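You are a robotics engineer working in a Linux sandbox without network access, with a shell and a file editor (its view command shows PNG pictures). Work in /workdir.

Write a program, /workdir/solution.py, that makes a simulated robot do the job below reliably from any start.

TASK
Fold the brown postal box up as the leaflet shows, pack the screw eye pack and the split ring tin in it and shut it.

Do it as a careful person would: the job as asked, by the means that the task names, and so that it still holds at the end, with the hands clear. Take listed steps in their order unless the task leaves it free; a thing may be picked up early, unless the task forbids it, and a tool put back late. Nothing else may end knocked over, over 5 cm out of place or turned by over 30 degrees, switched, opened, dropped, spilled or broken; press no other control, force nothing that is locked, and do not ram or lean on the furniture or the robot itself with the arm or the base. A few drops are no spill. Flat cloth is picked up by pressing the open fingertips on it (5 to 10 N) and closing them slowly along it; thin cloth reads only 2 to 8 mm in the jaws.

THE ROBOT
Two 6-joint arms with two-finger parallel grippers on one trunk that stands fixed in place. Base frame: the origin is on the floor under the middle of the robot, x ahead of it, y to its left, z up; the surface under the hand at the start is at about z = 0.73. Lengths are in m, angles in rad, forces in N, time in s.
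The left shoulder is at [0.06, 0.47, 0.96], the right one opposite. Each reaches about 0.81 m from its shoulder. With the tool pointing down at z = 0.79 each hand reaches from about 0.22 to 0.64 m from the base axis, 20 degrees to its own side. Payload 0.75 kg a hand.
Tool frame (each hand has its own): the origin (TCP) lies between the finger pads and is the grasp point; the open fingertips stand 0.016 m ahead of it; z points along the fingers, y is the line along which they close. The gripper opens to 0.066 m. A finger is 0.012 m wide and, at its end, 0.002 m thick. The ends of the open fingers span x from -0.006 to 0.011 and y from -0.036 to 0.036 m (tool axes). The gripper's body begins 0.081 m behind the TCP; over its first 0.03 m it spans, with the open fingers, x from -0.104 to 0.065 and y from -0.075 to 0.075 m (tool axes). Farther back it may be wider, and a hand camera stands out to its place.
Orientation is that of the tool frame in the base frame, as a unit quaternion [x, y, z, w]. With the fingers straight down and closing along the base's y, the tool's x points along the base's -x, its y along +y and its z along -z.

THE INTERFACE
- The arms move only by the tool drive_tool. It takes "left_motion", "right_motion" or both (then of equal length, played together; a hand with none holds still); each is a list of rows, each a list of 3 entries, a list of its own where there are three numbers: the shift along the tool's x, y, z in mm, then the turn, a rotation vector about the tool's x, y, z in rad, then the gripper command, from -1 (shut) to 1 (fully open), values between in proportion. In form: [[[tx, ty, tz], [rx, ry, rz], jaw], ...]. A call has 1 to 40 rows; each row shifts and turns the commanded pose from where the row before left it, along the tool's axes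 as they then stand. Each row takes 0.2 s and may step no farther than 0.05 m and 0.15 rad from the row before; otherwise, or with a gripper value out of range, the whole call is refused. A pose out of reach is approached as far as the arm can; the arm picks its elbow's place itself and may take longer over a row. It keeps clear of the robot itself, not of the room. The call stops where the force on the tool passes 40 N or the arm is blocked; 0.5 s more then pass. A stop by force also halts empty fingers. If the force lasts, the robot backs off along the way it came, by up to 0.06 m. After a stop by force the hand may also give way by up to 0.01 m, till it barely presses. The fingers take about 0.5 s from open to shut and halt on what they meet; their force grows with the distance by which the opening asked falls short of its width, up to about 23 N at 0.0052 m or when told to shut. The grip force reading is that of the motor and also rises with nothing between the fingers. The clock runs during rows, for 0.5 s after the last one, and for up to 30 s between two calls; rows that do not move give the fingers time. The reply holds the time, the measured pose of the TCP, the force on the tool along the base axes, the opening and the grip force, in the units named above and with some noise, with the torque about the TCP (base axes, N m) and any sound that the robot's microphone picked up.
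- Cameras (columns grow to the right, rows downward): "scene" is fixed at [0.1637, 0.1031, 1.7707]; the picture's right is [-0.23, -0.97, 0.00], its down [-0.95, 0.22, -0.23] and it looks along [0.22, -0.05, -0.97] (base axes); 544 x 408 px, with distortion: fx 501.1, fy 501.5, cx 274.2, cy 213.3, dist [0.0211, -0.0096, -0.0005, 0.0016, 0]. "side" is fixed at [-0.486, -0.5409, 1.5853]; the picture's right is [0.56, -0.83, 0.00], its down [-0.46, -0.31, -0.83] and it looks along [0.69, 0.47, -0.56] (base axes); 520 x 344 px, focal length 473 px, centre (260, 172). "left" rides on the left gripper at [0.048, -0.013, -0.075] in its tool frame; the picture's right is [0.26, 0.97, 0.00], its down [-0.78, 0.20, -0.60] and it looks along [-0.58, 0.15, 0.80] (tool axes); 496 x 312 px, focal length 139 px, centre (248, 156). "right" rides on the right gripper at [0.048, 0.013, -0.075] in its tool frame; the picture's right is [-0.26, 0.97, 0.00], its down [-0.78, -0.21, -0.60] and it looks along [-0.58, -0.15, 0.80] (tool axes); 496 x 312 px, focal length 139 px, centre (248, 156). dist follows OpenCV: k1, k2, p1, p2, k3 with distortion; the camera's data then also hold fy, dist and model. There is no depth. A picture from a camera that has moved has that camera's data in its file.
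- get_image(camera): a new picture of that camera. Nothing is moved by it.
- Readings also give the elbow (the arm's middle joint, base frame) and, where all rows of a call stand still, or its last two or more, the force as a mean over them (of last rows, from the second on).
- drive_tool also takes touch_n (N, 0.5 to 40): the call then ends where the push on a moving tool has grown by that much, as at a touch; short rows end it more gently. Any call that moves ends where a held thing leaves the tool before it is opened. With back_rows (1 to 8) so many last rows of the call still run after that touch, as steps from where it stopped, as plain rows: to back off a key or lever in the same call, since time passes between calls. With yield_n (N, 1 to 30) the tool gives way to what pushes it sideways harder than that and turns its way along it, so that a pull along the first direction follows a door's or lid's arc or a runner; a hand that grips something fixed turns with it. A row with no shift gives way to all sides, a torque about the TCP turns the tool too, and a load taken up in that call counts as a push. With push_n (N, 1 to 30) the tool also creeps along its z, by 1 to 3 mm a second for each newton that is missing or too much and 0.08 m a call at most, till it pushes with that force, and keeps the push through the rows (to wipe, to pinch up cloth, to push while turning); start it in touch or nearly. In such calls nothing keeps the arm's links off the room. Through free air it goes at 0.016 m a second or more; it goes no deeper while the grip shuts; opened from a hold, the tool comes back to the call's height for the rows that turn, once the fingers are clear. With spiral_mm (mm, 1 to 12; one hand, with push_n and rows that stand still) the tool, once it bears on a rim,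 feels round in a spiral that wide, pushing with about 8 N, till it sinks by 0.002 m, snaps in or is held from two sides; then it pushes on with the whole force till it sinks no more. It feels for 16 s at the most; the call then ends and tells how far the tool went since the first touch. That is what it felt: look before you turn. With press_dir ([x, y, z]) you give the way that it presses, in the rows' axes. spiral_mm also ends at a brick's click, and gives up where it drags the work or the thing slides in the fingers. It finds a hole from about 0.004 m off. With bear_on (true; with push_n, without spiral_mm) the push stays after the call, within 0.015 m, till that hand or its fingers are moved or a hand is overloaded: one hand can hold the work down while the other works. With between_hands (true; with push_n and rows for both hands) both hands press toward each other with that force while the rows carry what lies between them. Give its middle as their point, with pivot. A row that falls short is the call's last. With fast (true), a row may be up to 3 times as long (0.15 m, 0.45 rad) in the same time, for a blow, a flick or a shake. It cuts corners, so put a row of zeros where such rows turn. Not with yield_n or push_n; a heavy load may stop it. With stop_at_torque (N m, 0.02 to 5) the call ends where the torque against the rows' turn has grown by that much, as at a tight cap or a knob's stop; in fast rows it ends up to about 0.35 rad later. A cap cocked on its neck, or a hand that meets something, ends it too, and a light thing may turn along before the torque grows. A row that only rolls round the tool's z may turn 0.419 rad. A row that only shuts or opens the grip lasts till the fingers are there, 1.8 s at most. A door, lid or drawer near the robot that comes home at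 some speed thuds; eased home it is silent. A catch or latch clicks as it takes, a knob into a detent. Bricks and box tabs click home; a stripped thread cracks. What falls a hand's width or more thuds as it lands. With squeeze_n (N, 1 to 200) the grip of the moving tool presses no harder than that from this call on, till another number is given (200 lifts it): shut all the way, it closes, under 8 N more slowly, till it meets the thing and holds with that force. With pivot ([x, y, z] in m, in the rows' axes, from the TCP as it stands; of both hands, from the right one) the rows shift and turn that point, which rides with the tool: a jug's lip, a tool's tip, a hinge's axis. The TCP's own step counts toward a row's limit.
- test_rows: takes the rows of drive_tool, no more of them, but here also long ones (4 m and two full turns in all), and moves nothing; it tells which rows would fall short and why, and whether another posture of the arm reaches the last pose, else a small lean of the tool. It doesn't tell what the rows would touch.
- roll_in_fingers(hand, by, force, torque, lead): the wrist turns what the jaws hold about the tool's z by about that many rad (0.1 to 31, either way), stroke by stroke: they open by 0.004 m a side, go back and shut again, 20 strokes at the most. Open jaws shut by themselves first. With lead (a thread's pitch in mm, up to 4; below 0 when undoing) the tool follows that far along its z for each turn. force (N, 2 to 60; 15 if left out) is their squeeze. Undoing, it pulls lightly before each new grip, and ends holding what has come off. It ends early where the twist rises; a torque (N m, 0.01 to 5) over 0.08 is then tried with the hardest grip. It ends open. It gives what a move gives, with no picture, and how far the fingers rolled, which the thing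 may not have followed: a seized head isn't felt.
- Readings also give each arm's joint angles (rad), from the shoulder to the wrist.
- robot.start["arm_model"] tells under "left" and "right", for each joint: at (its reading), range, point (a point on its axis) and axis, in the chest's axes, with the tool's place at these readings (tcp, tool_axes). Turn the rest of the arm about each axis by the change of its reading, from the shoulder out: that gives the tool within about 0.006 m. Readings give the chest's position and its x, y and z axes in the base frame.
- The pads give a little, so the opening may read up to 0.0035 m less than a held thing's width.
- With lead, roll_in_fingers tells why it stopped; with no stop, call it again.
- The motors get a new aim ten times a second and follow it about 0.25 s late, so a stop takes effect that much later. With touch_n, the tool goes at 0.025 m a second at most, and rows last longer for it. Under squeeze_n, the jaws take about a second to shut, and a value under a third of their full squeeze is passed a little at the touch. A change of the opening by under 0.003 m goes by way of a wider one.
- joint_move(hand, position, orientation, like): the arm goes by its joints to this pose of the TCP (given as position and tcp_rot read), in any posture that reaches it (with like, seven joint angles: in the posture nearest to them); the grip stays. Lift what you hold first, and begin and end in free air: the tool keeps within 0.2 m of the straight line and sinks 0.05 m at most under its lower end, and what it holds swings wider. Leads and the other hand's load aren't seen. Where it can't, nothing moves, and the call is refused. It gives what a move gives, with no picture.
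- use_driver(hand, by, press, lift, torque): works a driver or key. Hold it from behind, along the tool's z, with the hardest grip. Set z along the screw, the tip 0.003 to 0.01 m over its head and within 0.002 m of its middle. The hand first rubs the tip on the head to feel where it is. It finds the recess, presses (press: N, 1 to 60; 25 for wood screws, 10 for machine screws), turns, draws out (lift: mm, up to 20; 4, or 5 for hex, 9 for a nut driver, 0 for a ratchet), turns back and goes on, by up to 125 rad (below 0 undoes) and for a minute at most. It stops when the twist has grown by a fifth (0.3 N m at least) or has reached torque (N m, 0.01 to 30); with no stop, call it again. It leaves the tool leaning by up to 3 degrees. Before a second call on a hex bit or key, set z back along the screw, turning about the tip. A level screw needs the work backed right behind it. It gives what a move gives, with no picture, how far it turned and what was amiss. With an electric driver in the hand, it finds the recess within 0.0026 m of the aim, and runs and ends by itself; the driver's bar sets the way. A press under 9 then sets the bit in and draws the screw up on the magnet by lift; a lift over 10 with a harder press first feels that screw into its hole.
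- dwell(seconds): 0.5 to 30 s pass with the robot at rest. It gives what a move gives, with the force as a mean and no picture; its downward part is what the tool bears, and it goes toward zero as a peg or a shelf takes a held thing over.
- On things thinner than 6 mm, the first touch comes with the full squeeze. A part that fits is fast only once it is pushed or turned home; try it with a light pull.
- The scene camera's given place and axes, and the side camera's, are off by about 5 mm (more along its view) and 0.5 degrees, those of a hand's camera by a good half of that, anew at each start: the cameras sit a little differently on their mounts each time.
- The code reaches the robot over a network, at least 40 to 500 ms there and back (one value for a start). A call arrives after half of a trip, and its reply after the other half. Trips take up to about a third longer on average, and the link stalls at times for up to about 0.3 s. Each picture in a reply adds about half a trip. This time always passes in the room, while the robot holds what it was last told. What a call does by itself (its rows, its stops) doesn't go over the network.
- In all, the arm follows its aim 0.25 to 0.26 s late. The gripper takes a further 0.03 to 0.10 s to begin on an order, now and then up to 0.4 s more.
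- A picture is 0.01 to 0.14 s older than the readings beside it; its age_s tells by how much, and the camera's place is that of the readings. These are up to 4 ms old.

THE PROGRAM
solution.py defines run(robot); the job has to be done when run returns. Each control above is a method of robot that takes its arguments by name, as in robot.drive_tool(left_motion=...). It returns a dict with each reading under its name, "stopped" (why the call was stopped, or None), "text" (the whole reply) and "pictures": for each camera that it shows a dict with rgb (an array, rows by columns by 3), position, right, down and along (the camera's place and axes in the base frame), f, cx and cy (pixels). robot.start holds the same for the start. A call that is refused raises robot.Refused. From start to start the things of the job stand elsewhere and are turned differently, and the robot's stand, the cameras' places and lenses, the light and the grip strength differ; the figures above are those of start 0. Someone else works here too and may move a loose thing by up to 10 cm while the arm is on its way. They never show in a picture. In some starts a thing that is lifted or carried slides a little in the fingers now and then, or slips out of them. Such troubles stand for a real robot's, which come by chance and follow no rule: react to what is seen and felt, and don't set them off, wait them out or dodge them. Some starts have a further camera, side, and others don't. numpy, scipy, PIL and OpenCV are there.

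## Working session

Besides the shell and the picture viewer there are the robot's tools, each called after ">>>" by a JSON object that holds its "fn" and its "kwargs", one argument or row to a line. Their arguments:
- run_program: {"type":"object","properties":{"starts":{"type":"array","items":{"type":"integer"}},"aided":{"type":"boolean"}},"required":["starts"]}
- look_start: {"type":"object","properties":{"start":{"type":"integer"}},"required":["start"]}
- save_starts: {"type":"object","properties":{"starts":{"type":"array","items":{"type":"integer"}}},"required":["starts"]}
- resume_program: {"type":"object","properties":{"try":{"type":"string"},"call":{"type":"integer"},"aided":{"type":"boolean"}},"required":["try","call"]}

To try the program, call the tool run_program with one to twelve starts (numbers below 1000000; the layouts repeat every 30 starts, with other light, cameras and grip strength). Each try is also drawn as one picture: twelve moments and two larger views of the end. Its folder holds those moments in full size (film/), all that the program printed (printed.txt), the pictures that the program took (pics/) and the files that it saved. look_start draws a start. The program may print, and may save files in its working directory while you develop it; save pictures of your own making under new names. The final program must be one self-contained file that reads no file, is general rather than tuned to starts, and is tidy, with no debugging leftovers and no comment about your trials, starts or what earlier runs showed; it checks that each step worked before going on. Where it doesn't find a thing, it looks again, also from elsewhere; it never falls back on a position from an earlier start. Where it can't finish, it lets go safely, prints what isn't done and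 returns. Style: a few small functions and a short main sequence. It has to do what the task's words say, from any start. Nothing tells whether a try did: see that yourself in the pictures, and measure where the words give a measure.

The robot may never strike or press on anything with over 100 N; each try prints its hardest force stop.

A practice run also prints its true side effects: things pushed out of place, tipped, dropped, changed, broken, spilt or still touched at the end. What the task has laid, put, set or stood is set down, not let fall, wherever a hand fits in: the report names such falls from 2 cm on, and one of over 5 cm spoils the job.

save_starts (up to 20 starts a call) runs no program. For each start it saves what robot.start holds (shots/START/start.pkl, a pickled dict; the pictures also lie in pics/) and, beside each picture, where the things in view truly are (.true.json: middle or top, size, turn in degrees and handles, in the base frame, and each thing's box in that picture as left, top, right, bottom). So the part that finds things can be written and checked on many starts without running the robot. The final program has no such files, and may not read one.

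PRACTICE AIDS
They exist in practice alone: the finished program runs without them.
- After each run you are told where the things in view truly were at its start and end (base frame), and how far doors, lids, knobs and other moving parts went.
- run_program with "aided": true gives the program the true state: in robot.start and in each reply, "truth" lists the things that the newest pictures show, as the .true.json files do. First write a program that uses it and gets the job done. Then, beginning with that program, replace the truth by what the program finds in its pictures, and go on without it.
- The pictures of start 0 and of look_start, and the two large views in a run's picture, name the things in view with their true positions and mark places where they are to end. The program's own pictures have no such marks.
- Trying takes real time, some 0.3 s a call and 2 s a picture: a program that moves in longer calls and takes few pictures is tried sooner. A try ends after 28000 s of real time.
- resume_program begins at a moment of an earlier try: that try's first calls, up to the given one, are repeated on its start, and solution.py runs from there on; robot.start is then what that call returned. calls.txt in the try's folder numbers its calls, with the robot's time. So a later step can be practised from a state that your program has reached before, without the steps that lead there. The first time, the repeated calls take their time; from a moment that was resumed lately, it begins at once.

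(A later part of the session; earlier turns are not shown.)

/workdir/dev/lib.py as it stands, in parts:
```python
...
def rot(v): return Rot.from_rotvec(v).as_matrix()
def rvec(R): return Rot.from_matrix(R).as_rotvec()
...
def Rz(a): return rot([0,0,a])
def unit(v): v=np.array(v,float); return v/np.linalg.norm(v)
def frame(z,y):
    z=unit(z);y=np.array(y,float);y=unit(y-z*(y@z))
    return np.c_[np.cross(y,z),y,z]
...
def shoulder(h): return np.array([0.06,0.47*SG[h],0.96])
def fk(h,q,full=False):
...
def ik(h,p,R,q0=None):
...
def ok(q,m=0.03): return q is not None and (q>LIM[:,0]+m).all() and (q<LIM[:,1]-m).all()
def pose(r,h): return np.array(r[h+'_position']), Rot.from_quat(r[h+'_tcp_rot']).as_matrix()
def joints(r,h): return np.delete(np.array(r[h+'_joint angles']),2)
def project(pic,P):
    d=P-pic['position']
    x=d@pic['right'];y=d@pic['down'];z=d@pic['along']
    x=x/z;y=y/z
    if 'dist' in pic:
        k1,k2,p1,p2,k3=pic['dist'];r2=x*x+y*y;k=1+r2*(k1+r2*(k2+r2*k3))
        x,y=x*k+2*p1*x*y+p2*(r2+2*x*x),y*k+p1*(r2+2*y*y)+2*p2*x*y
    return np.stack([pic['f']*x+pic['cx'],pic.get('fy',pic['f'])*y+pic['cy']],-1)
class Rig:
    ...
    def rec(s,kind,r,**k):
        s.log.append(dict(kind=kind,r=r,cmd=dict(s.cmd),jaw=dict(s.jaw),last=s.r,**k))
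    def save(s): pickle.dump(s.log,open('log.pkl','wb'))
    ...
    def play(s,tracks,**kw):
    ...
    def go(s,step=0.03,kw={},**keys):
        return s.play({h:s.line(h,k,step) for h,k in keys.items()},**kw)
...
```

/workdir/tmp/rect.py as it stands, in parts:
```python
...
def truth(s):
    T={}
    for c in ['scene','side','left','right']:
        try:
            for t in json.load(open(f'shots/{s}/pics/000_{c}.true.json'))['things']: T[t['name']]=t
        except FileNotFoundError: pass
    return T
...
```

View /workdir/tmp/m.png

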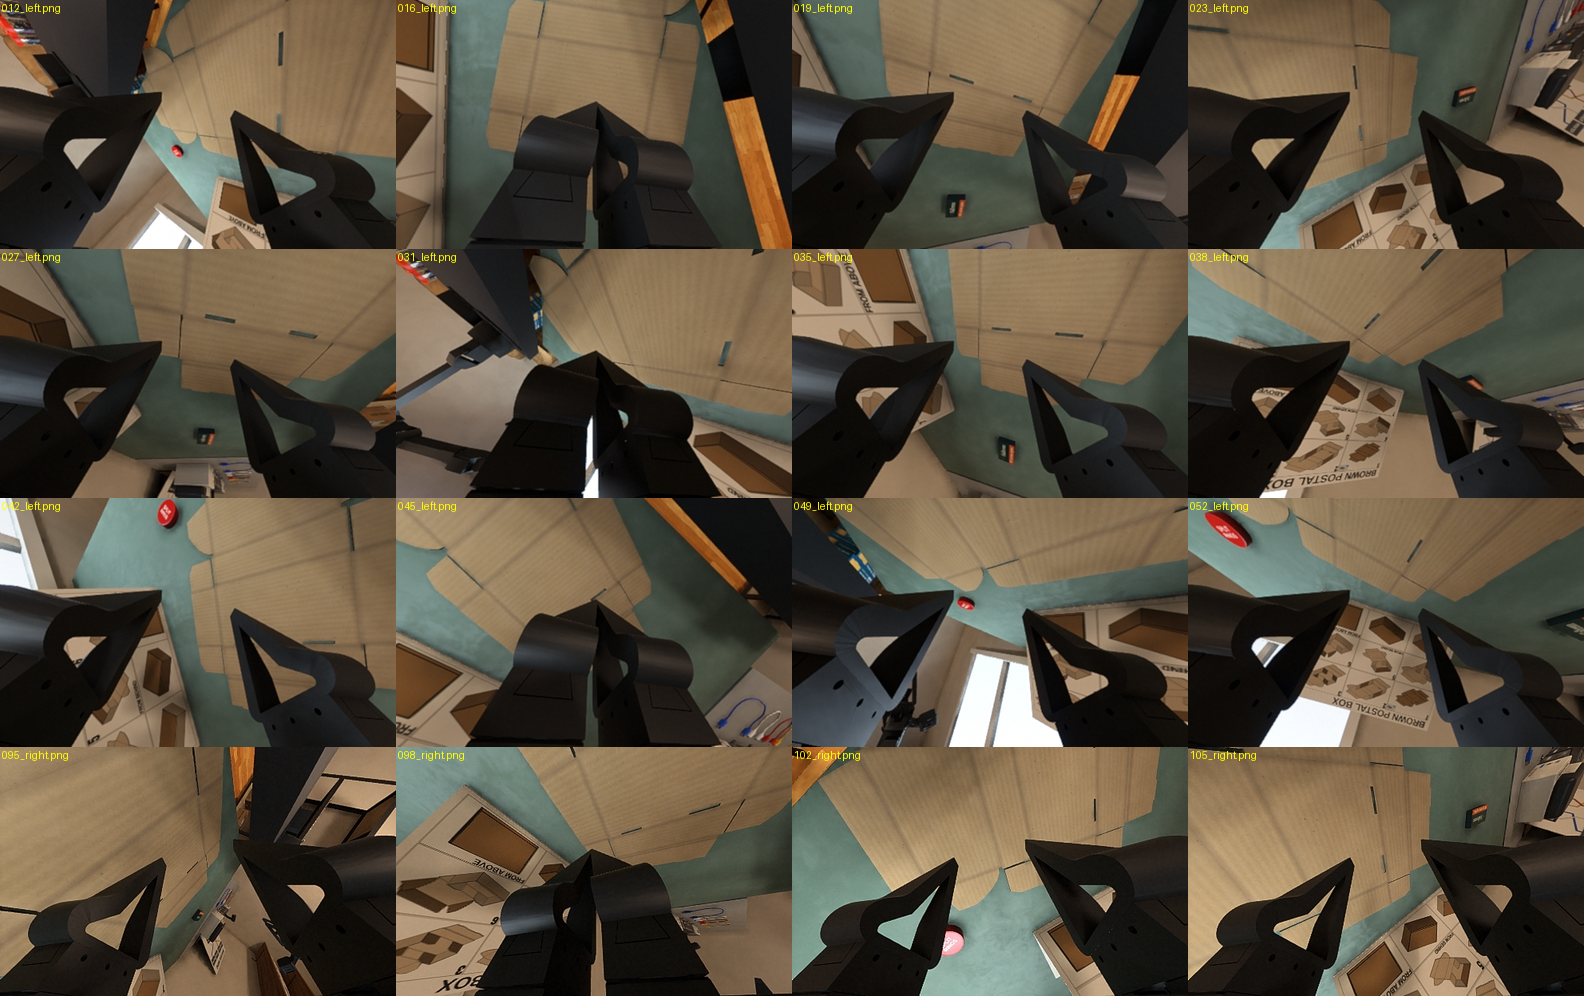

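```bash
cd /workdir && cat > tmp/fric.py <<'E'
import sys; sys.path.insert(0,'/workdir/dev')
from lib import *
import matplotlib
E
python3 tmp/fric.py 2>&1 | tail -1; cat > tmp/fric.py <<'E'
import sys; sys.path.insert(0,'/workdir/dev')
from lib import *
for run in ['004_start0','004_start17']:
  L=pickle.load(open(f'runs/{run}/log.pkl','rb'))
  for h in H:
    D=[];T=[];E=[];V=[]
    for i,e in enumerate(L):
        if e['kind']!='pic' or e['cam']!=h: continue
        r=e['last'];q=joints(r,h);qc=ik(h,*e['cmd'][h],q)
        p,R,J,_,_=fk(h,q,True)
        F=np.r_[r.get(h+'_mean force',r[h+'_force']),r[h+'_wrist_torque']]
        D.append(q-qc);T.append(J.T@F);E.append(np.r_[p-pose(r,h)[0],rvec(R.T@pose(r,h)[1])])
    D=np.array(D)*1000;T=np.array(T);E=np.array(E)*1000
    print(run,h,'fk err',E.mean(0),E.std(0))
    if run=='004_start0' and h=='left': print(np.c_[D,T].round(2))
    for j in range(6):
        A=np.c_[T[:,j],np.ones(len(T))];c=np.linalg.lstsq(A,D[:,j],rcond=None)[0]
        print(j,c,(A@c-D[:,j]).std().round(2),D[:,j].std().round(2),end=' | ')
    print()
E
python3 tmp/fric.py
```

```text
ModuleNotFoundError: No module named 'matplotlib'
004_start0 left fk err [ 0.1048 -0.2093 -0.3296  0.567  -1.2244 -0.7327] [0.2334 0.2503 0.4156 0.8191 0.8992 1.1142]
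[[ -4.82  -1.17  -0.18 -16.6    8.55  12.08   1.53   0.7    3.78  -0.48   3.21   0.  ]
 [  1.67  22.58 -10.38  -1.23   6.23   1.68  -0.37   0.12  -2.54   0.18  -2.32   0.12]
 [  2.03  -5.66  -6.28  -8.04  -1.37   6.4    0.49  -1.51  -0.61   0.37   0.18   0.09]
 [ -6.94  20.66  -9.58   3.74   0.85 -14.5   -1.69   1.09  -2.57   0.12  -2.07  -0.15]
 [ -5.33  -1.49  -0.8   -1.64   1.7   -6.69   0.57   1.44   4.49  -0.25   3.21  -0.13]
 [ -3.52  36.86 -40.19  -4.6   21.58  -1.57   0.41   0.04  -1.85   0.01  -2.29   0.07]
 [  2.3   28.46 -18.72   5.16   8.14  -6.48   0.57  -1.76  -5.27   0.05  -4.97  -0.07]
 [  5.71  -6.19   6.78  -6.46  -5.15   7.15   1.84  -0.29   2.64  -0.46   1.84   0.05]
 [ -5.73  -6.29   8.84  -1.49  -0.19  -4.11  -0.2    0.49   3.34  -0.09   2.    -0.03]
 [ -5.35  -9.19  12.34  -1.3   -3.21   6.98  -1.36   0.86   3.92   0.4    2.77   0.11]
 [  2.23  -5.46  -0.5   -1.8   -2.68   0.33   0.12  -2.03  -2.09   0.46  -0.69   0.06]
 [ -3.12  -7.16   9.99  -3.26  -2.95   7.49   0.64   1.67   4.5   -0.24   3.26   0.14]
 [ -1.41  -5.45  -3.1   -9.49   4.26   5.4    0.24  -2.11  -1.05   0.23  -0.05   0.07]
 [ -2.24  23.93  -4.45  -3.56   6.21  -1.    -0.27   1.64  -0.31  -0.11  -0.72  -0.07]]
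0 [ 1.9952 -2.1109] 3.28 3.75 | 1 [0.8505 6.0103] 15.72 15.76 | 2 [ 2.9209 -5.35  ] 9.37 13.05 | 3 [ 6.0544 -3.6991] 4.94 5.25 | 4 [-1.3327  3.3171] 5.86 6.72 | 5 [58.586  -0.1189] 4.56 6.97 | 
004_start0 right fk err [ 0.1314  0.2654 -0.2948  0.0961 -0.8078  1.0926] [0.3543 0.3186 0.3859 1.0078 0.8007 1.0399]
0 [3.7137 1.907 ] 3.84 4.99 | 1 [7.5947 9.2747] 11.67 13.84 | 2 [  1.3368 -16.0064] 13.31 13.72 | 3 [-4.5423 -7.316 ] 8.73 8.78 | 4 [ 0.5642 10.1522] 7.33 7.41 | 5 [29.9405  4.2562] 9.39 9.7 | 
004_start17 left fk err [ 0.2314 -0.1697 -0.1767  0.0562 -0.8752 -1.2003] [0.3133 0.2979 0.3633 1.0841 1.2089 1.339 ]
0 [ 2.428 -1.591] 4.35 4.83 | 1 [-0.2806  5.5286] 14.52 14.52 | 2 [ 2.8839 -3.9727] 4.02 8.87 | 3 [3.6707 5.6701] 6.09 6.14 | 4 [-0.8939  3.4276] 3.75 4.29 | 5 [92.8568 -2.3571] 5.33 8.65 | 
004_start17 right fk err [ 0.1276  0.141  -0.3491 -0.4303 -0.6882  0.8462] [0.2776 0.3322 0.199  0.8936 1.0674 1.4307]
0 [ 1.5936 -2.3794] 3.69 3.95 | 1 [ 1.9139 26.5051] 12.66 12.74 | 2 [3.3892 5.7507] 8.05 11.8 | 3 [  8.1332 -27.1283] 6.53 6.73 | 4 [-1.3093  0.4761] 7.09 7.56 | 5 [29.3062  6.9142] 5.95 6.91 | 
```

```bash
cd /workdir && cat > dev/flat.py <<'E'
from lib import *
from scipy.ndimage import map_coordinates
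G0=dict(iy=-189.3,ix=90,ty=-192.3,t0=35,t1=70,ix2=93,fey=-122.5,ecx=144,ecy=103,ex=153.5,sx=155.5,bey=122.5,wy0=131,wx=142.5,wy1=185,wy2=221,wy3=239,lx=91.5,ly=246,fx0=85,fx1=75,fy=297,sy0=-63.5,sy1=-58.5,s0=34,s1=71,
        a1x=104,a1y=136.5,a2x=118,a2y=148,a3x=131,a3y=165)
def edges(g):
    # half outline, card on the left of travel (x>0 half), as segments
    P=[[(0,g['iy']),(g['t0']-3,g['iy'])],[(g['t0']+3,g['ty']),(g['t1']-3,g['ty'])],[(g['t1']+3,g['iy']),(g['ix'],g['iy']),(g['ix2'],-132)],
       [(100,g['fey']),(g['ecx'],g['fey']),(g['ex'],-g['ecy']),(g['ex'],-65)],[(g['sx'],-61),(g['sx'],61)],
       [(g['ex'],65),(g['ex'],g['ecy']),(g['ecx'],g['bey']),(100,g['bey'])],
       [(94,g['wy0']),(g['a1x'],g['a1y']),(g['a2x'],g['a2y']),(g['a3x'],g['a3y']),(g['wx'],g['wy1']),(g['wx'],g['wy2']),(93,g['wy3'])],
       [(g['fx0'],249),(g['fx1'],g['fy']),(0,g['fy'])]]
    S=[(a,b) for p in P for a,b in zip(p,p[1:])]
    S=S+[((-b[0],b[1]),(-a[0],a[1])) for a,b in S]
    return np.array(S,float)
S0=edges(G0);NS=np.maximum(1,(np.linalg.norm(S0[:,1]-S0[:,0],axis=1)/4).astype(int))
def samples(g):
    S=edges(g);P=[];T=[]
    for (a,b),n in zip(S,NS):
        t=(np.arange(n)+1)/(n+1);P.append(a+(b-a)*t[:,None]);T.append(np.tile(unit(b-a),(n,1)))
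    return np.vstack(P)/1000,np.vstack(T)
def moved(pic,x,about=None):
    R=rot(x[3:]);o=pic['position'] if about is None else about
    return dict(pic,position=o+R@(pic['position']-o)+x[:3],right=R@pic['right'],down=R@pic['down'],along=R@pic['along'])
def world(box,P,z): 
    R=Rz(box[2]);return np.c_[P,np.full(len(P),z)]@R.T+[box[0],box[1],0.73]
def proj_edges(pic,box,g):
    P,T=samples(g);N=np.c_[T[:,1],-T[:,0]]
    Nw=np.c_[N,0*N[:,0]]@Rz(box[2]).T
    W=world(box,P,0.003);facing=((pic['position']-W)*Nw).sum(1)>0
    W[facing,2]-=0.003
    uv=project(pic,W);t=project(pic,W+np.c_[T,0*T[:,0]]@Rz(box[2]).T*1e-4)-uv
    n=np.c_[t[:,1],-t[:,0]];n/=np.linalg.norm(n,axis=1)[:,None]
    n*=np.sign(((project(pic,W+Nw*1e-4)-uv)*n).sum(1))[:,None]
    return uv,n,(W-pic['position'])@pic['along']>0.02
def search(pic,uv,n,front,rad):
    f=pic['rgb'].astype(np.float32);D=f[...,0]-f[...,1];V=f.max(2)
    t=np.arange(-rad-3,rad+3.01,0.5);Q=uv[:,None]+n[:,None]*t[None,:,None]-0.5
    Q=np.nan_to_num(Q);c=[Q[...,1],Q[...,0]]
    d=map_coordinates(D,c,order=1,cval=np.nan);v=map_coordinates(V,c,order=1,cval=np.nan)
    k=np.arange(6,len(t)-6);gr=np.nan_to_num(d[:,k-2]-d[:,k+2],nan=-99)
    b=k[gr.argmax(1)];i=np.arange(len(uv))
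    a,o=d[i,b-6],d[i,b+6];va,vo=v[i,b-6],v[i,b+6]
    good=front&(a/va>0.08)&(a/va-o/vo>0.17)&(o/vo<0.03)&(vo>0.35*va)&(va>40)
    w=d[i[:,None],b[:,None]+np.arange(-6,7)];fr=np.clip((w-o[:,None])/(a-o+1e-6)[:,None],0,1)
    off=t[b]-3+0.5*(fr.sum(1)-0.5)
    return uv+n*off[:,None],good&np.isfinite(off)
from scipy.optimize import least_squares
def fitcam(pic,box,g,x0=None,rads=(25,15,8,4,3),sp=0.015,sr=0.06):
    x=np.zeros(6) if x0 is None else x0
    for rad in rads:
        uv,n,fr=proj_edges(moved(pic,x),box,g);m,good=search(pic,uv,n,fr,rad)
        def res(x):
            u=proj_edges(moved(pic,x),box,g)[0]
            return np.r_[((u-m)*n).sum(1)[good],x[:3]/sp,x[3:]/sr]
        s=least_squares(res,x,loss='cauchy',f_scale=max(0.5,rad/6),x_scale=[.001]*3+[.005]*3);x=s.x
    return x,m,n,good,s.fun[:-6],s.jac
E
cat > tmp/cal.py <<'E'
import sys,json; sys.path.insert(0,'/workdir/dev'); sys.path.insert(0,'/workdir/tmp')
from flat import *
from rect import truth
obs=[]
for run,s in [('004_start0',0),('004_start17',17)]:
    L=pickle.load(open(f'runs/{run}/log.pkl','rb'));b=truth(s)['brown postal box'];box=[*b['centre'][:2],np.radians(b['yaw'])]
    for e in L:
        if e['kind']!='pic':continue
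        h=e['cam'];pic=e['r']['pictures'][h]
        x,m,n,good,res,J=fitcam(pic,box,G0)
        p,R=pose(e['last'],h)
        dp=moved(pic,x)['position']+rot(x[3:])@(p-pic['position'])-p
        print(s,h[0],good.sum(),np.median(abs(res)).round(2),'tcp',(dp*1000).round(1),'rot',np.degrees(x[3:]).round(1),'tool',np.degrees(R.T@x[3:]).round(1),joints(e['last'],h).round(1))
        if good.sum()>60 and np.median(abs(res))<0.6: obs.append((pic,box,x,m,n,good,0,e))
for s in range(30):
    d=pickle.load(open(f'shots/{s}/start.pkl','rb'));b=truth(s)['brown postal box'];box=[*b['centre'][:2],np.radians(b['yaw'])]
    pic=d['pictures']['scene'];x,m,n,good,res,J=fitcam(pic,box,G0,rads=(10,5,3,3),sp=0.006,sr=0.01)
    obs.append((pic,box,x,m,n,good,1,None))
pickle.dump(obs,open('tmp/obs.pkl','wb'))
E
python3 tmp/cal.py 2>&1 | grep -v Warn
```

```text
  good=front&(a/va>0.08)&(a/va-o/vo>0.17)&(o/vo<0.03)&(vo>0.35*va)&(va>40)
0 l 103 0.1 tcp [-2.2 -1.   1.2] rot [-1.2 -0.9  2.1] tool [ 2.1 -1.2 -1. ] [0.9 1.  1.  0.7 0.9 0.9]
0 l 169 0.09 tcp [-2.2 -2.9  2.3] rot [-0.9 -0.4  1.8] tool [ 0.7 -1.1 -1.6] [0.8 0.7 1.1 0.2 1.2 0.3]
0 l 161 0.15 tcp [-3.1 -2.6  2.2] rot [-0.1 -0.5  2.5] tool [-0.8 -1.6 -1.8] [ 0.8  0.7  1.3  0.6  1.3 -0.5]
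0 l 134 0.13 tcp [-0.9 -0.4  2.4] rot [-0.4 -0.   2.2] tool [ 1.4 -0.1 -1.7] [0.7 0.6 1.7 0.9 0.8 1.1]
0 l 123 0.07 tcp [-1.  -3.   1.9] rot [-1.3  0.1  2. ] tool [ 0.7  1.4 -1.8] [0.8 0.8 1.1 0.2 1.3 1.9]
0 l 137 0.13 tcp [-1.1 -4.6  0.4] rot [-1.1 -0.1  1.5] tool [ 1.2 -0.1 -1.4] [ 1.   1.   0.6 -0.3  1.9  0.4]
0 l 96 0.11 tcp [-4.8 -3.2  3.1] rot [-2.1 -0.6  1.3] tool [ 1.5  1.4 -1.5] [ 0.8  1.1  0.7 -0.1  1.4  1.9]
0 l 115 0.15 tcp [-1.  -1.2  1. ] rot [ 0.1 -0.3  2.7] tool [-1.7 -1.3 -1.7] [ 0.8  0.6  1.6  1.1  0.8 -1.1]
0 l 127 0.09 tcp [-4.7 -1.9  3.8] rot [-2.1 -0.3  1.5] tool [ 1.6  0.8 -1.9] [ 0.9  0.5  1.6 -0.   0.6  1.7]
0 l 126 0.12 tcp [-3.3 -3.9  1. ] rot [-1.8  0.2  1.4] tool [ 1.2  0.5 -1.9] [ 1.   0.7  1.3 -0.4  1.1  1.3]
0 l 146 0.18 tcp [-1.7 -1.   3.1] rot [-0.8  0.1  2.2] tool [ 1.4 -0.7 -1.7] [0.8 0.7 1.2 0.7 0.8 1. ]
0 l 131 0.1 tcp [ 0.2 -5.7  2. ] rot [-0.3  0.5  2.1] tool [ 0.9  0.7 -1.8] [0.8 0.8 1.  0.3 1.6 1. ]
0 l 149 0.07 tcp [-7.9  2.1  9.8] rot [-0.3 -0.8  3.6] tool [-2.6 -0.9 -2.4] [ 0.9  0.8  1.2  0.5  0.6 -0.6]
0 l 152 0.2 tcp [-4.4 -3.1  3.2] rot [-1.8  0.   1.6] tool [ 0.9 -0.7 -2.1] [ 0.9  0.6  1.4 -0.3  0.8  0.8]
0 r 111 0.13 tcp [-3.3  1.9 -1.8] rot [-1.6 -0.4 -1.3] tool [ 1.4 -1.4  0.9] [0.7 0.7 1.5 0.2 0.7 1. ]
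0 r 76 0.06 tcp [-0.9 -0.   2.5] rot [ 0.2 -0.7 -1.8] tool [ 1.2 -0.3  1.5] [ 1.   0.8  1.3 -0.7  0.7  0.9]
0 r 149 0.15 tcp [-4.6  4.6 -1.8] rot [-0.1  2.   0.1] tool [1.1 1.2 1.1] [0.8 0.3 2.  1.  0.4 0.5]
0 r 112 0.16 tcp [-5.7  2.6 10.1] rot [-0.6 -4.5 -1.7] tool [ 0.  -2.7  4. ] [ 0.9  1.   0.6 -0.4  1.9  1.1]
0 r 90 0.09 tcp [2.1 2.1 6.6] rot [-1.8 -0.6 -2.4] tool [1.5 2.1 1.7] [ 0.8  0.7  1.5 -0.5  1.   0. ]
0 r 237 0.28 tcp [-1.4 -3.7 -1.9] rot [-3.4  0.6 -0.9] tool [2.3 0.4 2.8] [0.8 0.9 1.  0.6 1.5 0.5]
0 r 82 0.17 tcp [-3.  -0.3  9.7] rot [-0.7 -3.1 -2.1] tool [ 0.6 -1.6  3.5] [ 0.9  1.1  0.5 -0.3  2.   0.7]
0 r 72 0.08 tcp [-0.9 -2.7 -0.3] rot [-1.2  0.2 -1.7] tool [1.3 0.3 1.6] [0.9 1.  0.8 0.  1.1 0.6]
0 r 130 0.22 tcp [-1.1 -1.2  0.6] rot [-1.8 -1.  -2.6] tool [ 1.1 -1.8  2.5] [ 0.9  1.   0.7 -0.   1.4  1.4]
0 r 119 0.19 tcp [-2.   1.9 -1.1] rot [-1.8 -1.1 -2. ] tool [ 1.3 -2.1  1.5] [ 0.8  0.6  1.4 -0.1  0.9  1.3]
0 r 129 0.1 tcp [-5.1 -1.1 -1.2] rot [-2.5  2.5  0.8] tool [-0.8  2.8  2.2] [ 0.7  0.7  1.6  1.1  1.  -1.2]
0 r 98 0.11 tcp [ 1.4 -3.3 -2.7] rot [-0.5  0.7 -1.7] tool [0.2 1.  1.6] [ 0.9  0.6  1.4 -0.1  0.8 -0.1]
0 r 146 0.19 tcp [-2.3  1.3 -1.8] rot [-1.7  1.6 -0.7] tool [1.9 0.5 1.5] [0.6 0.4 1.9 0.6 0.8 0.6]
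0 r 112 0.12 tcp [-3.4  0.5 -2.8] rot [-0.9  2.2 -0.1] tool [1.4 1.5 1.3] [0.9 0.6 1.6 0.7 0.6 0.5]
17 l 121 0.83 tcp [-10.9  -9.2  -6.8] rot [ 2.8 -6.6  3.5] tool [ 0.3 -8.   0.3] [0.9 1.  1.  0.7 0.9 0.9]
17 l 178 0.15 tcp [-2.8 -9.1  8.9] rot [-3.9 -2.1  3. ] tool [ 2.7 -4.2 -2. ] [0.8 0.7 1.1 0.2 1.2 0.3]
17 l 146 0.11 tcp [ 0.5 -6.   6.8] rot [-2.  -1.9  4.4] tool [-1.2 -4.6 -1.9] [ 0.8  0.7  1.3  0.7  1.3 -0.5]
17 l 126 0.16 tcp [4.  1.3 5.6] rot [-0.5 -2.4  4.7] tool [ 4.6 -1.5 -2.2] [0.7 0.6 1.7 0.9 0.8 1.1]
17 l 88 0.15 tcp [-1.1 -8.   5.4] rot [-4.9 -2.3  2.8] tool [ 4.3  3.9 -1.8] [0.8 0.8 1.1 0.2 1.2 1.9]
17 l 119 0.1 tcp [ -9.7 -14.   -0.8] rot [-4.9 -1.8  0.5] tool [ 3.2 -3.9 -1.4] [ 1.   1.   0.7 -0.3  1.9  0.4]
17 l 82 0.12 tcp [ -8.2 -12.3   5.9] rot [-4.1 -3.7  1.1] tool [ 5.2  1.6 -1.5] [ 0.8  1.   0.7 -0.1  1.4  1.9]
17 l 136 0.11 tcp [2.4 2.7 4. ] rot [-0.4 -1.7  4.8] tool [-3.6 -3.  -2.1] [ 0.8  0.6  1.6  1.1  0.8 -1.1]
17 l 132 0.1 tcp [-5.7 -9.2 12.2] rot [-4.7 -2.   2. ] tool [ 4.7  1.4 -2.4] [0.9 0.5 1.6 0.  0.6 1.7]
17 l 73 0.11 tcp [-12.6 -14.7   3.7] rot [-5.3 -1.4  0. ] tool [ 5.  -0.8 -2.1] [ 1.   0.7  1.3 -0.4  1.1  1.3]
17 l 139 0.15 tcp [ 3.5 -0.4 11.8] rot [-2.7 -1.4  4.7] tool [ 4.5 -1.8 -2.7] [0.8 0.7 1.2 0.7 0.8 1. ]
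17 l 110 0.09 tcp [ -1.2 -11.8   6.2] rot [-3.3 -2.   3.2] tool [ 4.6 -1.  -1.7] [0.8 0.8 1.  0.3 1.6 1. ]
17 l 92 1.15 tcp [-33.8  -3.4 -15.6] rot [  1.1 -11.1   0.7] tool [-9.  -2.8  6. ] [ 0.9  0.8  1.2  0.5  0.6 -0.6]
17 l 109 0.37 tcp [-32.2 -22.3 -11.4] rot [ -0.4 -10.   -0.1] tool [-1.7 -9.6  2.1] [ 0.9  0.6  1.4 -0.3  0.8  0.8]
17 r 133 0.12 tcp [ 2.3 -8.7  1.4] rot [ 2.4  3.1 -3.9] tool [-0.8  2.5  4.9] [0.7 0.7 1.5 0.1 0.7 1.1]
17 r 123 0.14 tcp [  5.3 -16.6  -1. ] rot [ 2.2  3.  -4.5] tool [-0.8  2.7  5.1] [ 0.9  0.8  1.4 -0.7  0.7  0.9]
17 r 193 0.13 tcp [ 8.7 -6.9  4.6] rot [ 2.9  3.5 -4. ] tool [-1.4  1.6  5.7] [0.8 0.4 2.  1.  0.3 0.5]
17 r 136 0.09 tcp [-1.4 -9.9 -0.6] rot [ 2.3  3.1 -2.8] tool [-1.1  4.6  0.4] [ 0.9  1.   0.7 -0.5  1.9  1.1]
17 r 134 0.09 tcp [ 0.7 -9.9 -3.5] rot [ 2.4  2.  -4.5] tool [-3.   0.7  4.5] [ 0.8  0.7  1.5 -0.5  1.   0. ]
17 r 173 0.13 tcp [ 5.4 -5.1 10.2] rot [ 2.4  3.5 -2.3] tool [-4.   2.2  1.5] [0.7 0.9 1.  0.6 1.5 0.5]
17 r 200 0.11 tcp [-1.2 -8.   1.6] rot [ 2.3  3.  -2.3] tool [-2.8  3.5  0.1] [ 0.9  1.1  0.6 -0.3  2.   0.7]
17 r 74 0.1 tcp [ 3.8 -6.7  0.9] rot [ 1.9  3.4 -3.5] tool [-2.3  2.3  4.1] [0.9 1.  0.8 0.  1.1 0.6]
17 r 253 0.1 tcp [-0.6 -8.2  3. ] rot [ 2.2  3.7 -2.7] tool [-0.1  4.3  2.7] [ 0.9  1.   0.8 -0.   1.4  1.4]
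17 r 203 0.14 tcp [ 0.8 -8.9  0.8] rot [ 2.   3.4 -3.9] tool [0.3 3.2 4.5] [ 0.8  0.7  1.4 -0.1  0.9  1.4]
17 r 66 0.06 tcp [15.6 -2.1 12.5] rot [ 2.9  3.6 -3.9] tool [-2.9 -4.   3.6] [ 0.7  0.7  1.6  1.1  1.  -1.2]
17 r 104 0.05 tcp [ 4.9 -6.9 -0.2] rot [ 2.1  3.4 -4. ] tool [-2.5  0.5  5. ] [ 0.9  0.6  1.4 -0.1  0.8 -0.1]
17 r 207 0.13 tcp [ 5.6 -2.8  5.3] rot [ 2.5  3.  -4.2] tool [-2.4  2.5  4.5] [0.6 0.4 1.9 0.6 0.8 0.6]
17 r 159 0.11 tcp [10.3 -6.7  6.9] rot [ 2.   4.6 -3.5] tool [-1.4  2.1  5.6] [0.9 0.6 1.6 0.7 0.5 0.5]
```

```bash
cd /workdir && cat > tmp/ba.py <<'E'
import sys,json,warnings; sys.path.insert(0,'/workdir/dev'); warnings.simplefilter('ignore')
from flat import *
obs=pickle.load(open('tmp/obs.pkl','rb'))
keys=list(G0);gv=np.array([G0[k] for k in keys],float);X=[o[2].copy() for o in obs]
for it in range(4):
    g=dict(zip(keys,gv));Hh=np.eye(len(gv))/3**2;b=-(gv-np.array([G0[k] for k in keys]))/3**2;tot=[]
    for i,(pic,box,x,m,n,good,sc,e) in enumerate(obs):
        sp,sr=(0.005,0.009) if sc else (.015,.06)
        x,m,n,good,res,J=fitcam(pic,box,g,X[i],rads=(3,),sp=sp,sr=sr);X[i]=x
        f=lambda g,x:((proj_edges(moved(pic,x),box,g)[0]-m)*n).sum(1)[good]
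        r=f(g,x);Jg=np.array([(f(dict(g,**{k:g[k]+.01}),x)-r)/.01 for k in keys]).T
        Jx=np.array([(f(g,x+1e-5*np.eye(6)[k])-r)/1e-5 for k in range(6)]).T
        w=1/(1+(r/.4)**2)/.5**2;P=np.diag([1/sp**2]*3+[1/sr**2]*3)
        A=Jx.T@(w[:,None]*Jx)+P;B=Jg.T@(w[:,None]*Jx)
        Hh+=Jg.T@(w[:,None]*Jg)-B@np.linalg.solve(A,B.T);b+=-Jg.T@(w*r)+B@np.linalg.solve(A,Jx.T@(w*r)+P@x);tot.append(np.median(abs(r)))
    gv=gv+np.linalg.solve(Hh,b);print(np.mean(tot))
print({k:round(float(v),1) for k,v in zip(keys,gv)})
pickle.dump((dict(zip(keys,gv)),X),open('tmp/ba.pkl','wb'))
print(np.mean([x for x,o in zip(X,obs) if o[6]],0),np.std([x for x,o in zip(X,obs) if o[6]],0))
E
time python3 tmp/ba.py
```

```text
0.13973596265163354
0.08460168377124931
0.07822577267803651
0.07809964473033262
{'iy': -189.6, 'ix': 90.8, 'ty': -192.6, 't0': 35.0, 't1': 70.0, 'ix2': 93.7, 'fey': -123.3, 'ecx': 143.4, 'ecy': 103.2, 'ex': 153.5, 'sx': 155.4, 'bey': 123.1, 'wy0': 132.8, 'wx': 142.9, 'wy1': 187.8, 'wy2': 222.0, 'wy3': 241.9, 'lx': 91.5, 'ly': 246.0, 'fx0': 87.3, 'fx1': 75.4, 'fy': 299.4, 'sy0': -63.5, 'sy1': -58.5, 's0': 34.0, 's1': 71.0, 'a1x': 106.1, 'a1y': 136.1, 'a2x': 119.5, 'a2y': 147.9, 'a3x': 132.0, 'a3y': 166.1}
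[-0.0008 -0.0007 -0.0004  0.0002 -0.0015 -0.0004] [0.0037 0.0021 0.0064 0.0054 0.005  0.0074]
real	0m31.:00s
user	0m32.076s
sys	0m0.112s
```

```bash
cd /workdir && cat > tmp/jo.py <<'E'
import sys,json,warnings; sys.path.insert(0,'/workdir/dev'); warnings.simplefilter('ignore')
from flat import *
obs=pickle.load(open('tmp/obs.pkl','rb'));g,X=pickle.load(open('tmp/ba.pkl','rb'))
def camT(pic): return pic['position'],np.c_[pic['right'],pic['down'],pic['along']]
for bx in sorted({o[1][0] for o in obs if not o[6]}):
  for h in H:
    O=[]
    for o,x in zip(obs,X):
        if o[6] or o[1][0]!=bx or o[7]['cam']!=h: continue
        pic,box=o[0],o[1]
        x,m,n,good,res,J=fitcam(pic,box,g,x,rads=(3,),sp=1,sr=1)
        if np.median(abs(res))>0.2: continue
        r=o[7]['last'];q=joints(r,h);p,R=pose(r,h)
        O.append((pic,box,x,J[:-6],q,p,R,r))
    cp=np.array([R.T@(pic['position']-p) for pic,_,_,_,_,p,R,_ in O]);print(h,len(O),'cam in tool',cp.mean(0),cp.std(0))
    def pred(th,o,mode):
        pic,box,x,J,q,p,R,r=o
        _,_,Jq,el,w=fk(h,q,True)
        dq=th[:6].copy()
        if mode>0:
            sh=shoulder(h);a=Jq[3:];G=lambda pt,m,j,o:a[:,j]@np.cross(pt-o,[0,0,-9.8*m])
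            hand=w+R[:,2]*.07
            dq[1]+=th[15]*(G(hand,.9,1,sh)+G((el+w)/2,.8,1,sh)+G((sh+el)/2,.8,1,sh))
            dq[2]+=th[16]*(G(hand,.9,2,el)+G((el+w)/2,.8,2,el))
            dq[3]+=th[17]*G(hand,.9,3,w);dq[4]+=th[17]*G(hand,.9,4,w)
        v=Jq@dq;dp=v[:3]+np.cross(v[3:],pic['position']-p)+R@th[6:9];dr=v[3:]+R@th[9:12]
        dp=dp+[th[12],th[13],0]+np.cross([0,0,th[14]],pic['position']-[box[0],box[1],0]);dr=dr+[0,0,th[14]]
        return np.r_[dp,dr]
    for mode in (0,1):
        sig=np.array([.05]*6+[.003]*3+[.006]*3+[.0004,.0004,.005]+[.005,.005,.02])
        def res(th):
            out=[]
            for o in O:
                C=np.linalg.inv(o[3].T@o[3]/.25**2)+np.diag([.0005**2]*3+[.003**2]*3)
                out.append(np.linalg.solve(np.linalg.cholesky(C),pred(th,o,mode)-o[2]))
            return np.r_[np.concatenate(out),th/sig]
        s=least_squares(res,np.zeros(18),x_scale=sig,loss='soft_l1');th=s.x
        E=np.array([pred(th,o,mode)-o[2] for o in O]);T=np.array([e[:3]+np.cross(e[3:],o[5]-o[0]['position']) for e,o in zip(E,O)])
        print(' mode',mode,'cost',round(s.cost),'dq',np.degrees(th[:6]).round(1),'cam',(th[6:9]*1000).round(1),np.degrees(th[9:12]).round(2),th[15:],'\n   rms tcp',(1.48*np.median(abs(T),0)*1000).round(2),'max',(abs(T).max(0)*1000).round(1),np.degrees(1.48*np.median(abs(E[:,3:]),0)).round(2))
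E
time python3 tmp/jo.py
```

```text
left 14 cam in tool [ 0.0477 -0.0129 -0.0737] [0.0004 0.0006 0.0002]
 mode 0 cost 18 dq [ 0.3 -0.4  0.4  0.7 -1.4  1.3] cam [ 0.   0.2 -0.2] [-0.13  0.18 -0.01] [0. 0. 0.] 
   rms tcp [0.25 0.31 0.26] max [3.2 0.5 0.9] [0.06 0.1  0.08]
 mode 1 cost 18 dq [ 0.3 -0.6  0.5  0.7 -1.4  1.3] cam [ 0.1  0.2 -0.1] [-0.12  0.17 -0.01] [ 0.0003 -0.0005  0.0018] 
   rms tcp [0.28 0.36 0.26] max [3.2 0.6 0.9] [0.07 0.11 0.07]
right 14 cam in tool [ 0.0484  0.0128 -0.0746] [0.0002 0.0002 0.0002]
 mode 0 cost 14 dq [ 0.3  0.2 -0.3 -1.9  1.2  3.7] cam [ 0.9  0.7 -1.5] [0.   0.12 0.03] [0. 0. 0.] 
   rms tcp [0.45 0.24 0.34] max [1.8 1.1 0.8] [0.07 0.04 0.09]
 mode 1 cost 13 dq [ 0.3  0.4 -0.2 -1.9  1.2  3.6] cam [ 0.9  0.8 -1.7] [0.01 0.11 0.02] [-0.0002 -0.0012 -0.0014] 
   rms tcp [0.37 0.23 0.35] max [1.6 1.  0.7] [0.08 0.05 0.11]
left 11 cam in tool [ 0.0477 -0.0126 -0.0738] [0.0004 0.0007 0.0002]
 mode 0 cost 42 dq [ 1.  -0.6  0.7  0.8 -4.7  1.2] cam [ 1.1 -0.5 -4.8] [ 0.21 -0.09 -0.01] [0. 0. 0.] 
   rms tcp [0.72 0.4  0.22] max [1.6 1.4 1.2] [0.11 0.13 0.09]
 mode 1 cost 42 dq [ 0.9 -0.5  0.6  0.9 -4.7  1.2] cam [ 1.  -0.6 -4.5] [ 0.23 -0.1  -0.01] [-0.0003  0.001   0.0048] 
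   rms tcp [0.83 0.47 0.27] max [1.6 1.6 1.1] [0.09 0.09 0.08]
right 14 cam in tool [ 0.0485  0.0126 -0.0747] [0.0002 0.0002 0.0002]
 mode 0 cost 16 dq [-1.8 -0.  -0.4  4.3  1.4  0.9] cam [-1.2 -2.2 -0.3] [-0.08 -0.11  0.03] [0. 0. 0.] 
   rms tcp [0.55 0.34 0.25] max [1.2 0.9 0.8] [0.07 0.09 0.09]
 mode 1 cost 15 dq [-1.8 -0.  -0.1  4.3  1.5  0.9] cam [-1.1 -2.2 -0.3] [-0.08 -0.16  0.03] [ 0.0001 -0.0023  0.0016] 
   rms tcp [0.43 0.38 0.24] max [1.1 0.9 0.8] [0.08 0.07 0.06]
real	0m14.613s
user	0m14.682s
sys	0m0.124s
```

```bash
cd /workdir && cat > solution.py <<'E'
import sys; sys.path.insert(0,'/workdir/dev')
from lib import *
def run(robot):
    g=Rig(robot);rng=np.random.default_rng(1);t0=time.time()
    for h,o in (('left','right'),('right','left')):
        s=SG[h];D=frame([0,0,-1],[0,1,0])
        g.go(**{o:[([0.36,-s*0.42,0.95],D)]})
        for p,R in (([0.36,0.0,0.80],frame([0.2,-.5*s,-1],[0,1,0])),([0.33,s*0.25,0.80],frame([0.0,-.3*s,-1],[1,0,0]))):
            p=np.array(p)
            if s<0: R=frame(R[:,2],[0,1,0] if abs(p[1])<.1 else [-1,0,0])
            g.go(**{h:[(p+[0,0,.05],R)]})
            g.r=robot.joint_move(hand=h,position=p.tolist(),orientation=Rot.from_matrix(R).as_quat().tolist());g.cmd[h]=(p,R);g.rec('jm',g.r,hands=[h])
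            q0=ik(h,p,R,joints(g.r,h));q=q0.copy()
            for k in range(36):
                q1=np.clip(q+rng.normal(size=6)*[.012,.022,.025,.025,.025,.025],q0-.06,q0+.06)
                n=1+k%3
                g.play({h:[(*fk(h,q+(q1-q)*(i+1)/n),1) for i in range(n)]});q=q1
                if k%6==0: g.play({h:[(*fk(h,q),1)]})
        g.go(**{h:[([0.36,s*0.3,0.95],D)]})
    g.save()
    print('x'*10,time.time()-t0)
E
```

```text
(no output)
```

>>> {"fn": "run_program", "kwargs": {
  "starts": [21,26]
}}

```text
start 21: the program ran to its end; ended at 194 s after 180 calls; force stops 0; side effects: none; picture: runs/005_start21/film.png
truly, at the start (base frame, m): brown postal box middle [0.38, 0.053, 0.731], turned -175.0 degrees; screw eye pack middle [0.415, 0.415, 0.738], turned 89.0 degrees; brown postal box inside top [0.38, 0.051, 0.733], turned -175.0 degrees; split ring tin middle [0.426, -0.306, 0.738], turned 172.0 degrees; brown postal box inner wall middle [0.366, 0.214, 0.731], turned to -0.0 degrees (shut 90.0, open 0.0); brown postal box wall top middle [0.369, 0.181, 0.731], turned to -0.0 degrees (shut 90.0, open 0.0); brown postal box front wall middle [0.372, 0.149, 0.731], turned to -0.0 degrees (shut 90.0, open 0.0); brown postal box lid middle [0.396, -0.134, 0.731], turned to -0.0 degrees (shut 90.0, open 0.0); brown postal box back wall middle [0.388, -0.043, 0.731], turned to -0.0 degrees (shut 90.0, open 0.0); brown postal box right lid wing middle [0.283, -0.147, 0.731], turned to 0.0 degrees (shut 90.0, open 0.0); brown postal box right back ear middle [0.262, -0.051, 0.731], turned to 0.0 degrees (shut 90.0, open 0.0); brown postal box right front ear middle [0.246, 0.134, 0.731], turned to -0.0 degrees (shut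 90.0, open 0.0); brown postal box left front ear middle [0.497, 0.156, 0.731], turned to -0.0 degrees (shut 90.0, open 0.0); brown postal box lid flap middle [0.404, -0.22, 0.731], turned to -0.0 degrees (shut 90.0, open 0.0); brown postal box right side middle [0.254, 0.042, 0.731], turned to -0.0 degrees (shut 90.0, open 0.0); brown postal box left lid wing middle [0.51, -0.127, 0.731], turned to 0.0 degrees (shut 90.0, open 0.0)
truly, at the end (base frame, m): brown postal box middle [0.378, 0.041, 0.732], turned -175.0 degrees; screw eye pack middle [0.415, 0.415, 0.738], turned 89.0 degrees; brown postal box inside top [0.378, 0.04, 0.733], turned -175.0 degrees; split ring tin middle [0.426, -0.306, 0.738], turned 172.0 degrees; brown postal box lid flap middle [0.403, -0.231, 0.731], turned to -0.0 degrees (shut 90.0, open 0.0); brown postal box right lid wing middle [0.283, -0.159, 0.732], turned to 0.1 degrees (shut 90.0, open 0.0); brown postal box lid middle [0.395, -0.145, 0.731], turned to 0.0 degrees (shut 90.0, open 0.0); brown postal box inner wall middle [0.363, 0.202, 0.731], turned to 0.0 degrees (shut 90.0, open 0.0); brown postal box left lid wing middle [0.509, -0.137, 0.732], turned to 0.0 degrees (shut 90.0, open 0.0); brown postal box wall top middle [0.366, 0.17, 0.732], turned to 0.0 degrees (shut 90.0, open 0.0); brown postal box back wall middle [0.387, -0.054, 0.732], turned to 0.0 degrees (shut 90.0, open 0.0); brown postal box right back ear middle [0.261, -0.063, 0.732], turned to 0.1 degrees (shut 90.0, open 0.0); brown postal box front wall middle [0.369, 0.137, 0.732], turned to -0.0 degrees (shut 90.0, open 0.0); brown postal box left front ear middle [0.495, 0.145, 0.732], turned to 0.0 degrees (shut 90.0, open 0.0); brown postal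 box left back ear middle [0.512, -0.039, 0.732], turned to 0.3 degrees (shut 90.0, open 0.0); brown postal box right front ear middle [0.244, 0.122, 0.732], turned to -0.0 degrees (shut 90.0, open 0.0)
truly, parts that move: brown postal box inner wall turns from 90 (shut) to 0 (open) degrees: -0 at the start, -0 to -0 on the way, 0 at the end; brown postal box wall top turns from 90 (shut) to 0 (open) degrees: -0 at the start, -0 to -0 on the way, 0 at the end; brown postal box front wall turns from 90 (shut) to 0 (open) degrees: -0 at the start, -0.1 to -0 on the way, -0 at the end; brown postal box lid turns from 90 (shut) to 0 (open) degrees: -0 at the start, -0 to 0.1 on the way, 0 at the end; brown postal box back wall turns from 90 (shut) to 0 (open) degrees: -0 at the start, -0 to -0 on the way, 0 at the end; brown postal box right lid wing turns from 90 (shut) to 0 (open) degrees: 0 at the start, 0 to 0.1 on the way, 0.1 at the end; brown postal box right back ear turns from 90 (shut) to 0 (open) degrees: 0 at the start, 0 to 0.1 on the way, 0.1 at the end; brown postal box right front ear turns from 90 (shut) to 0 (open) degrees: -0 at the start, -0 to -0 on the way, -0 at the end
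xxxxxxxxxx 228.09960103034973

start 26: the program ran to its end; ended at 189 s after 180 calls; force stops 0; side effects: none; picture: runs/005_start26/film.png
truly, at the start (base frame, m): brown postal box middle [0.352, 0.009, 0.731], turned 170.0 degrees; screw eye pack middle [0.525, 0.376, 0.738], turned -55.0 degrees; brown postal box inside top [0.352, 0.007, 0.733], turned 170.0 degrees; split ring tin middle [0.424, -0.403, 0.738], turned -24.0 degrees; brown postal box inner wall middle [0.38, 0.168, 0.731], turned to -0.0 degrees (shut 90.0, open 0.0); brown postal box wall top middle [0.374, 0.136, 0.731], turned to -0.0 degrees (shut 90.0, open 0.0); brown postal box front wall middle [0.368, 0.104, 0.731], turned to -0.0 degrees (shut 90.0, open 0.0); brown postal box left front ear middle [0.492, 0.079, 0.731], turned to -0.0 degrees (shut 90.0, open 0.0); brown postal box right front ear middle [0.244, 0.122, 0.731], turned to -0.0 degrees (shut 90.0, open 0.0); brown postal box lid middle [0.32, -0.175, 0.731], turned to -0.0 degrees (shut 90.0, open 0.0); brown postal box back wall middle [0.336, -0.086, 0.731], turned to -0.0 degrees (shut 90.0, open 0.0); brown postal box left side middle [0.476, -0.012, 0.731], turned to -0.0 degrees (shut 90.0, open 0.0); brown postal box lid flap middle [0.305, -0.261, 0.731], turned to -0.0 degrees (shut 90.0, open 0.0); brown postal box right lid wing middle [0.208, -0.159, 0.731], turned to 0.0 degrees (shut 90.0, open 0.0); brown postal box right side middle [0.228, 0.031, 0.731], turned to -0.0 degrees (shut 90.0, open 0.0); brown postal box left lid wing middle [0.432, -0.198, 0.731], turned to 0.0 degrees (shut 90.0, open 0.0)
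truly, at the end (base frame, m): brown postal box middle [0.355, -0.004, 0.731], turned 170.0 degrees; screw eye pack middle [0.525, 0.376, 0.738], turned -55.0 degrees; brown postal box inside top [0.355, -0.005, 0.733], turned 170.0 degrees; split ring tin middle [0.424, -0.403, 0.738], turned -24.0 degrees; brown postal box lid flap middle [0.308, -0.273, 0.732], turned to 0.0 degrees (shut 90.0, open 0.0); brown postal box lid middle [0.323, -0.188, 0.732], turned to 0.0 degrees (shut 90.0, open 0.0); brown postal box left lid wing middle [0.434, -0.211, 0.732], turned to 0.1 degrees (shut 90.0, open 0.0); brown postal box right lid wing middle [0.21, -0.172, 0.732], turned to 0.0 degrees (shut 90.0, open 0.0); brown postal box back wall middle [0.339, -0.099, 0.731], turned to 0.0 degrees (shut 90.0, open 0.0); brown postal box left back ear middle [0.463, -0.117, 0.732], turned to 0.2 degrees (shut 90.0, open 0.0); brown postal box right back ear middle [0.215, -0.073, 0.732], turned to 0.2 degrees (shut 90.0, open 0.0); brown postal box inner wall middle [0.383, 0.155, 0.732], turned to -0.0 degrees (shut 90.0, open 0.0); brown postal box left side middle [0.48, -0.026, 0.732], turned to 0.3 degrees (shut 90.0, open 0.0); brown postal box wall top middle [0.378, 0.123, 0.732], turned to 0.0 degrees (shut 90.0, open 0.0); blue plug middle [0.508, 0.722, 0.736], turned -90.0 degrees; brown postal box front wall middle [0.372, 0.091, 0.732], turned to 0.0 degrees (shut 90.0, open 0.0)
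truly, parts that move: brown postal box inner wall turns from 90 (shut) to 0 (open) degrees: -0 at the start, -0 to -0 on the way, -0 at the end; brown postal box wall top turns from 90 (shut) to 0 (open) degrees: -0 at the start, -0 to -0 on the way, 0 at the end; brown postal box front wall turns from 90 (shut) to 0 (open) degrees: -0 at the start, -0 to 0.2 on the way, 0 at the end; brown postal box left front ear turns from 90 (shut) to 0 (open) degrees: -0 at the start, -0 to -0 on the way, 0 at the end; brown postal box right front ear turns from 90 (shut) to 0 (open) degrees: -0 at the start, -0 to -0 on the way, -0 at the end; brown postal box lid turns from 90 (shut) to 0 (open) degrees: -0 at the start, -0.1 to -0 on the way, 0 at the end; brown postal box back wall turns from 90 (shut) to 0 (open) degrees: -0 at the start, -0 to 0.1 on the way, 0 at the end; brown postal box left side turns from 90 (shut) to 0 (open) degrees: -0 at the start, -0 to 0.3 on the way, 0.3 at the end
xxxxxxxxxx 219.42617893218994
```

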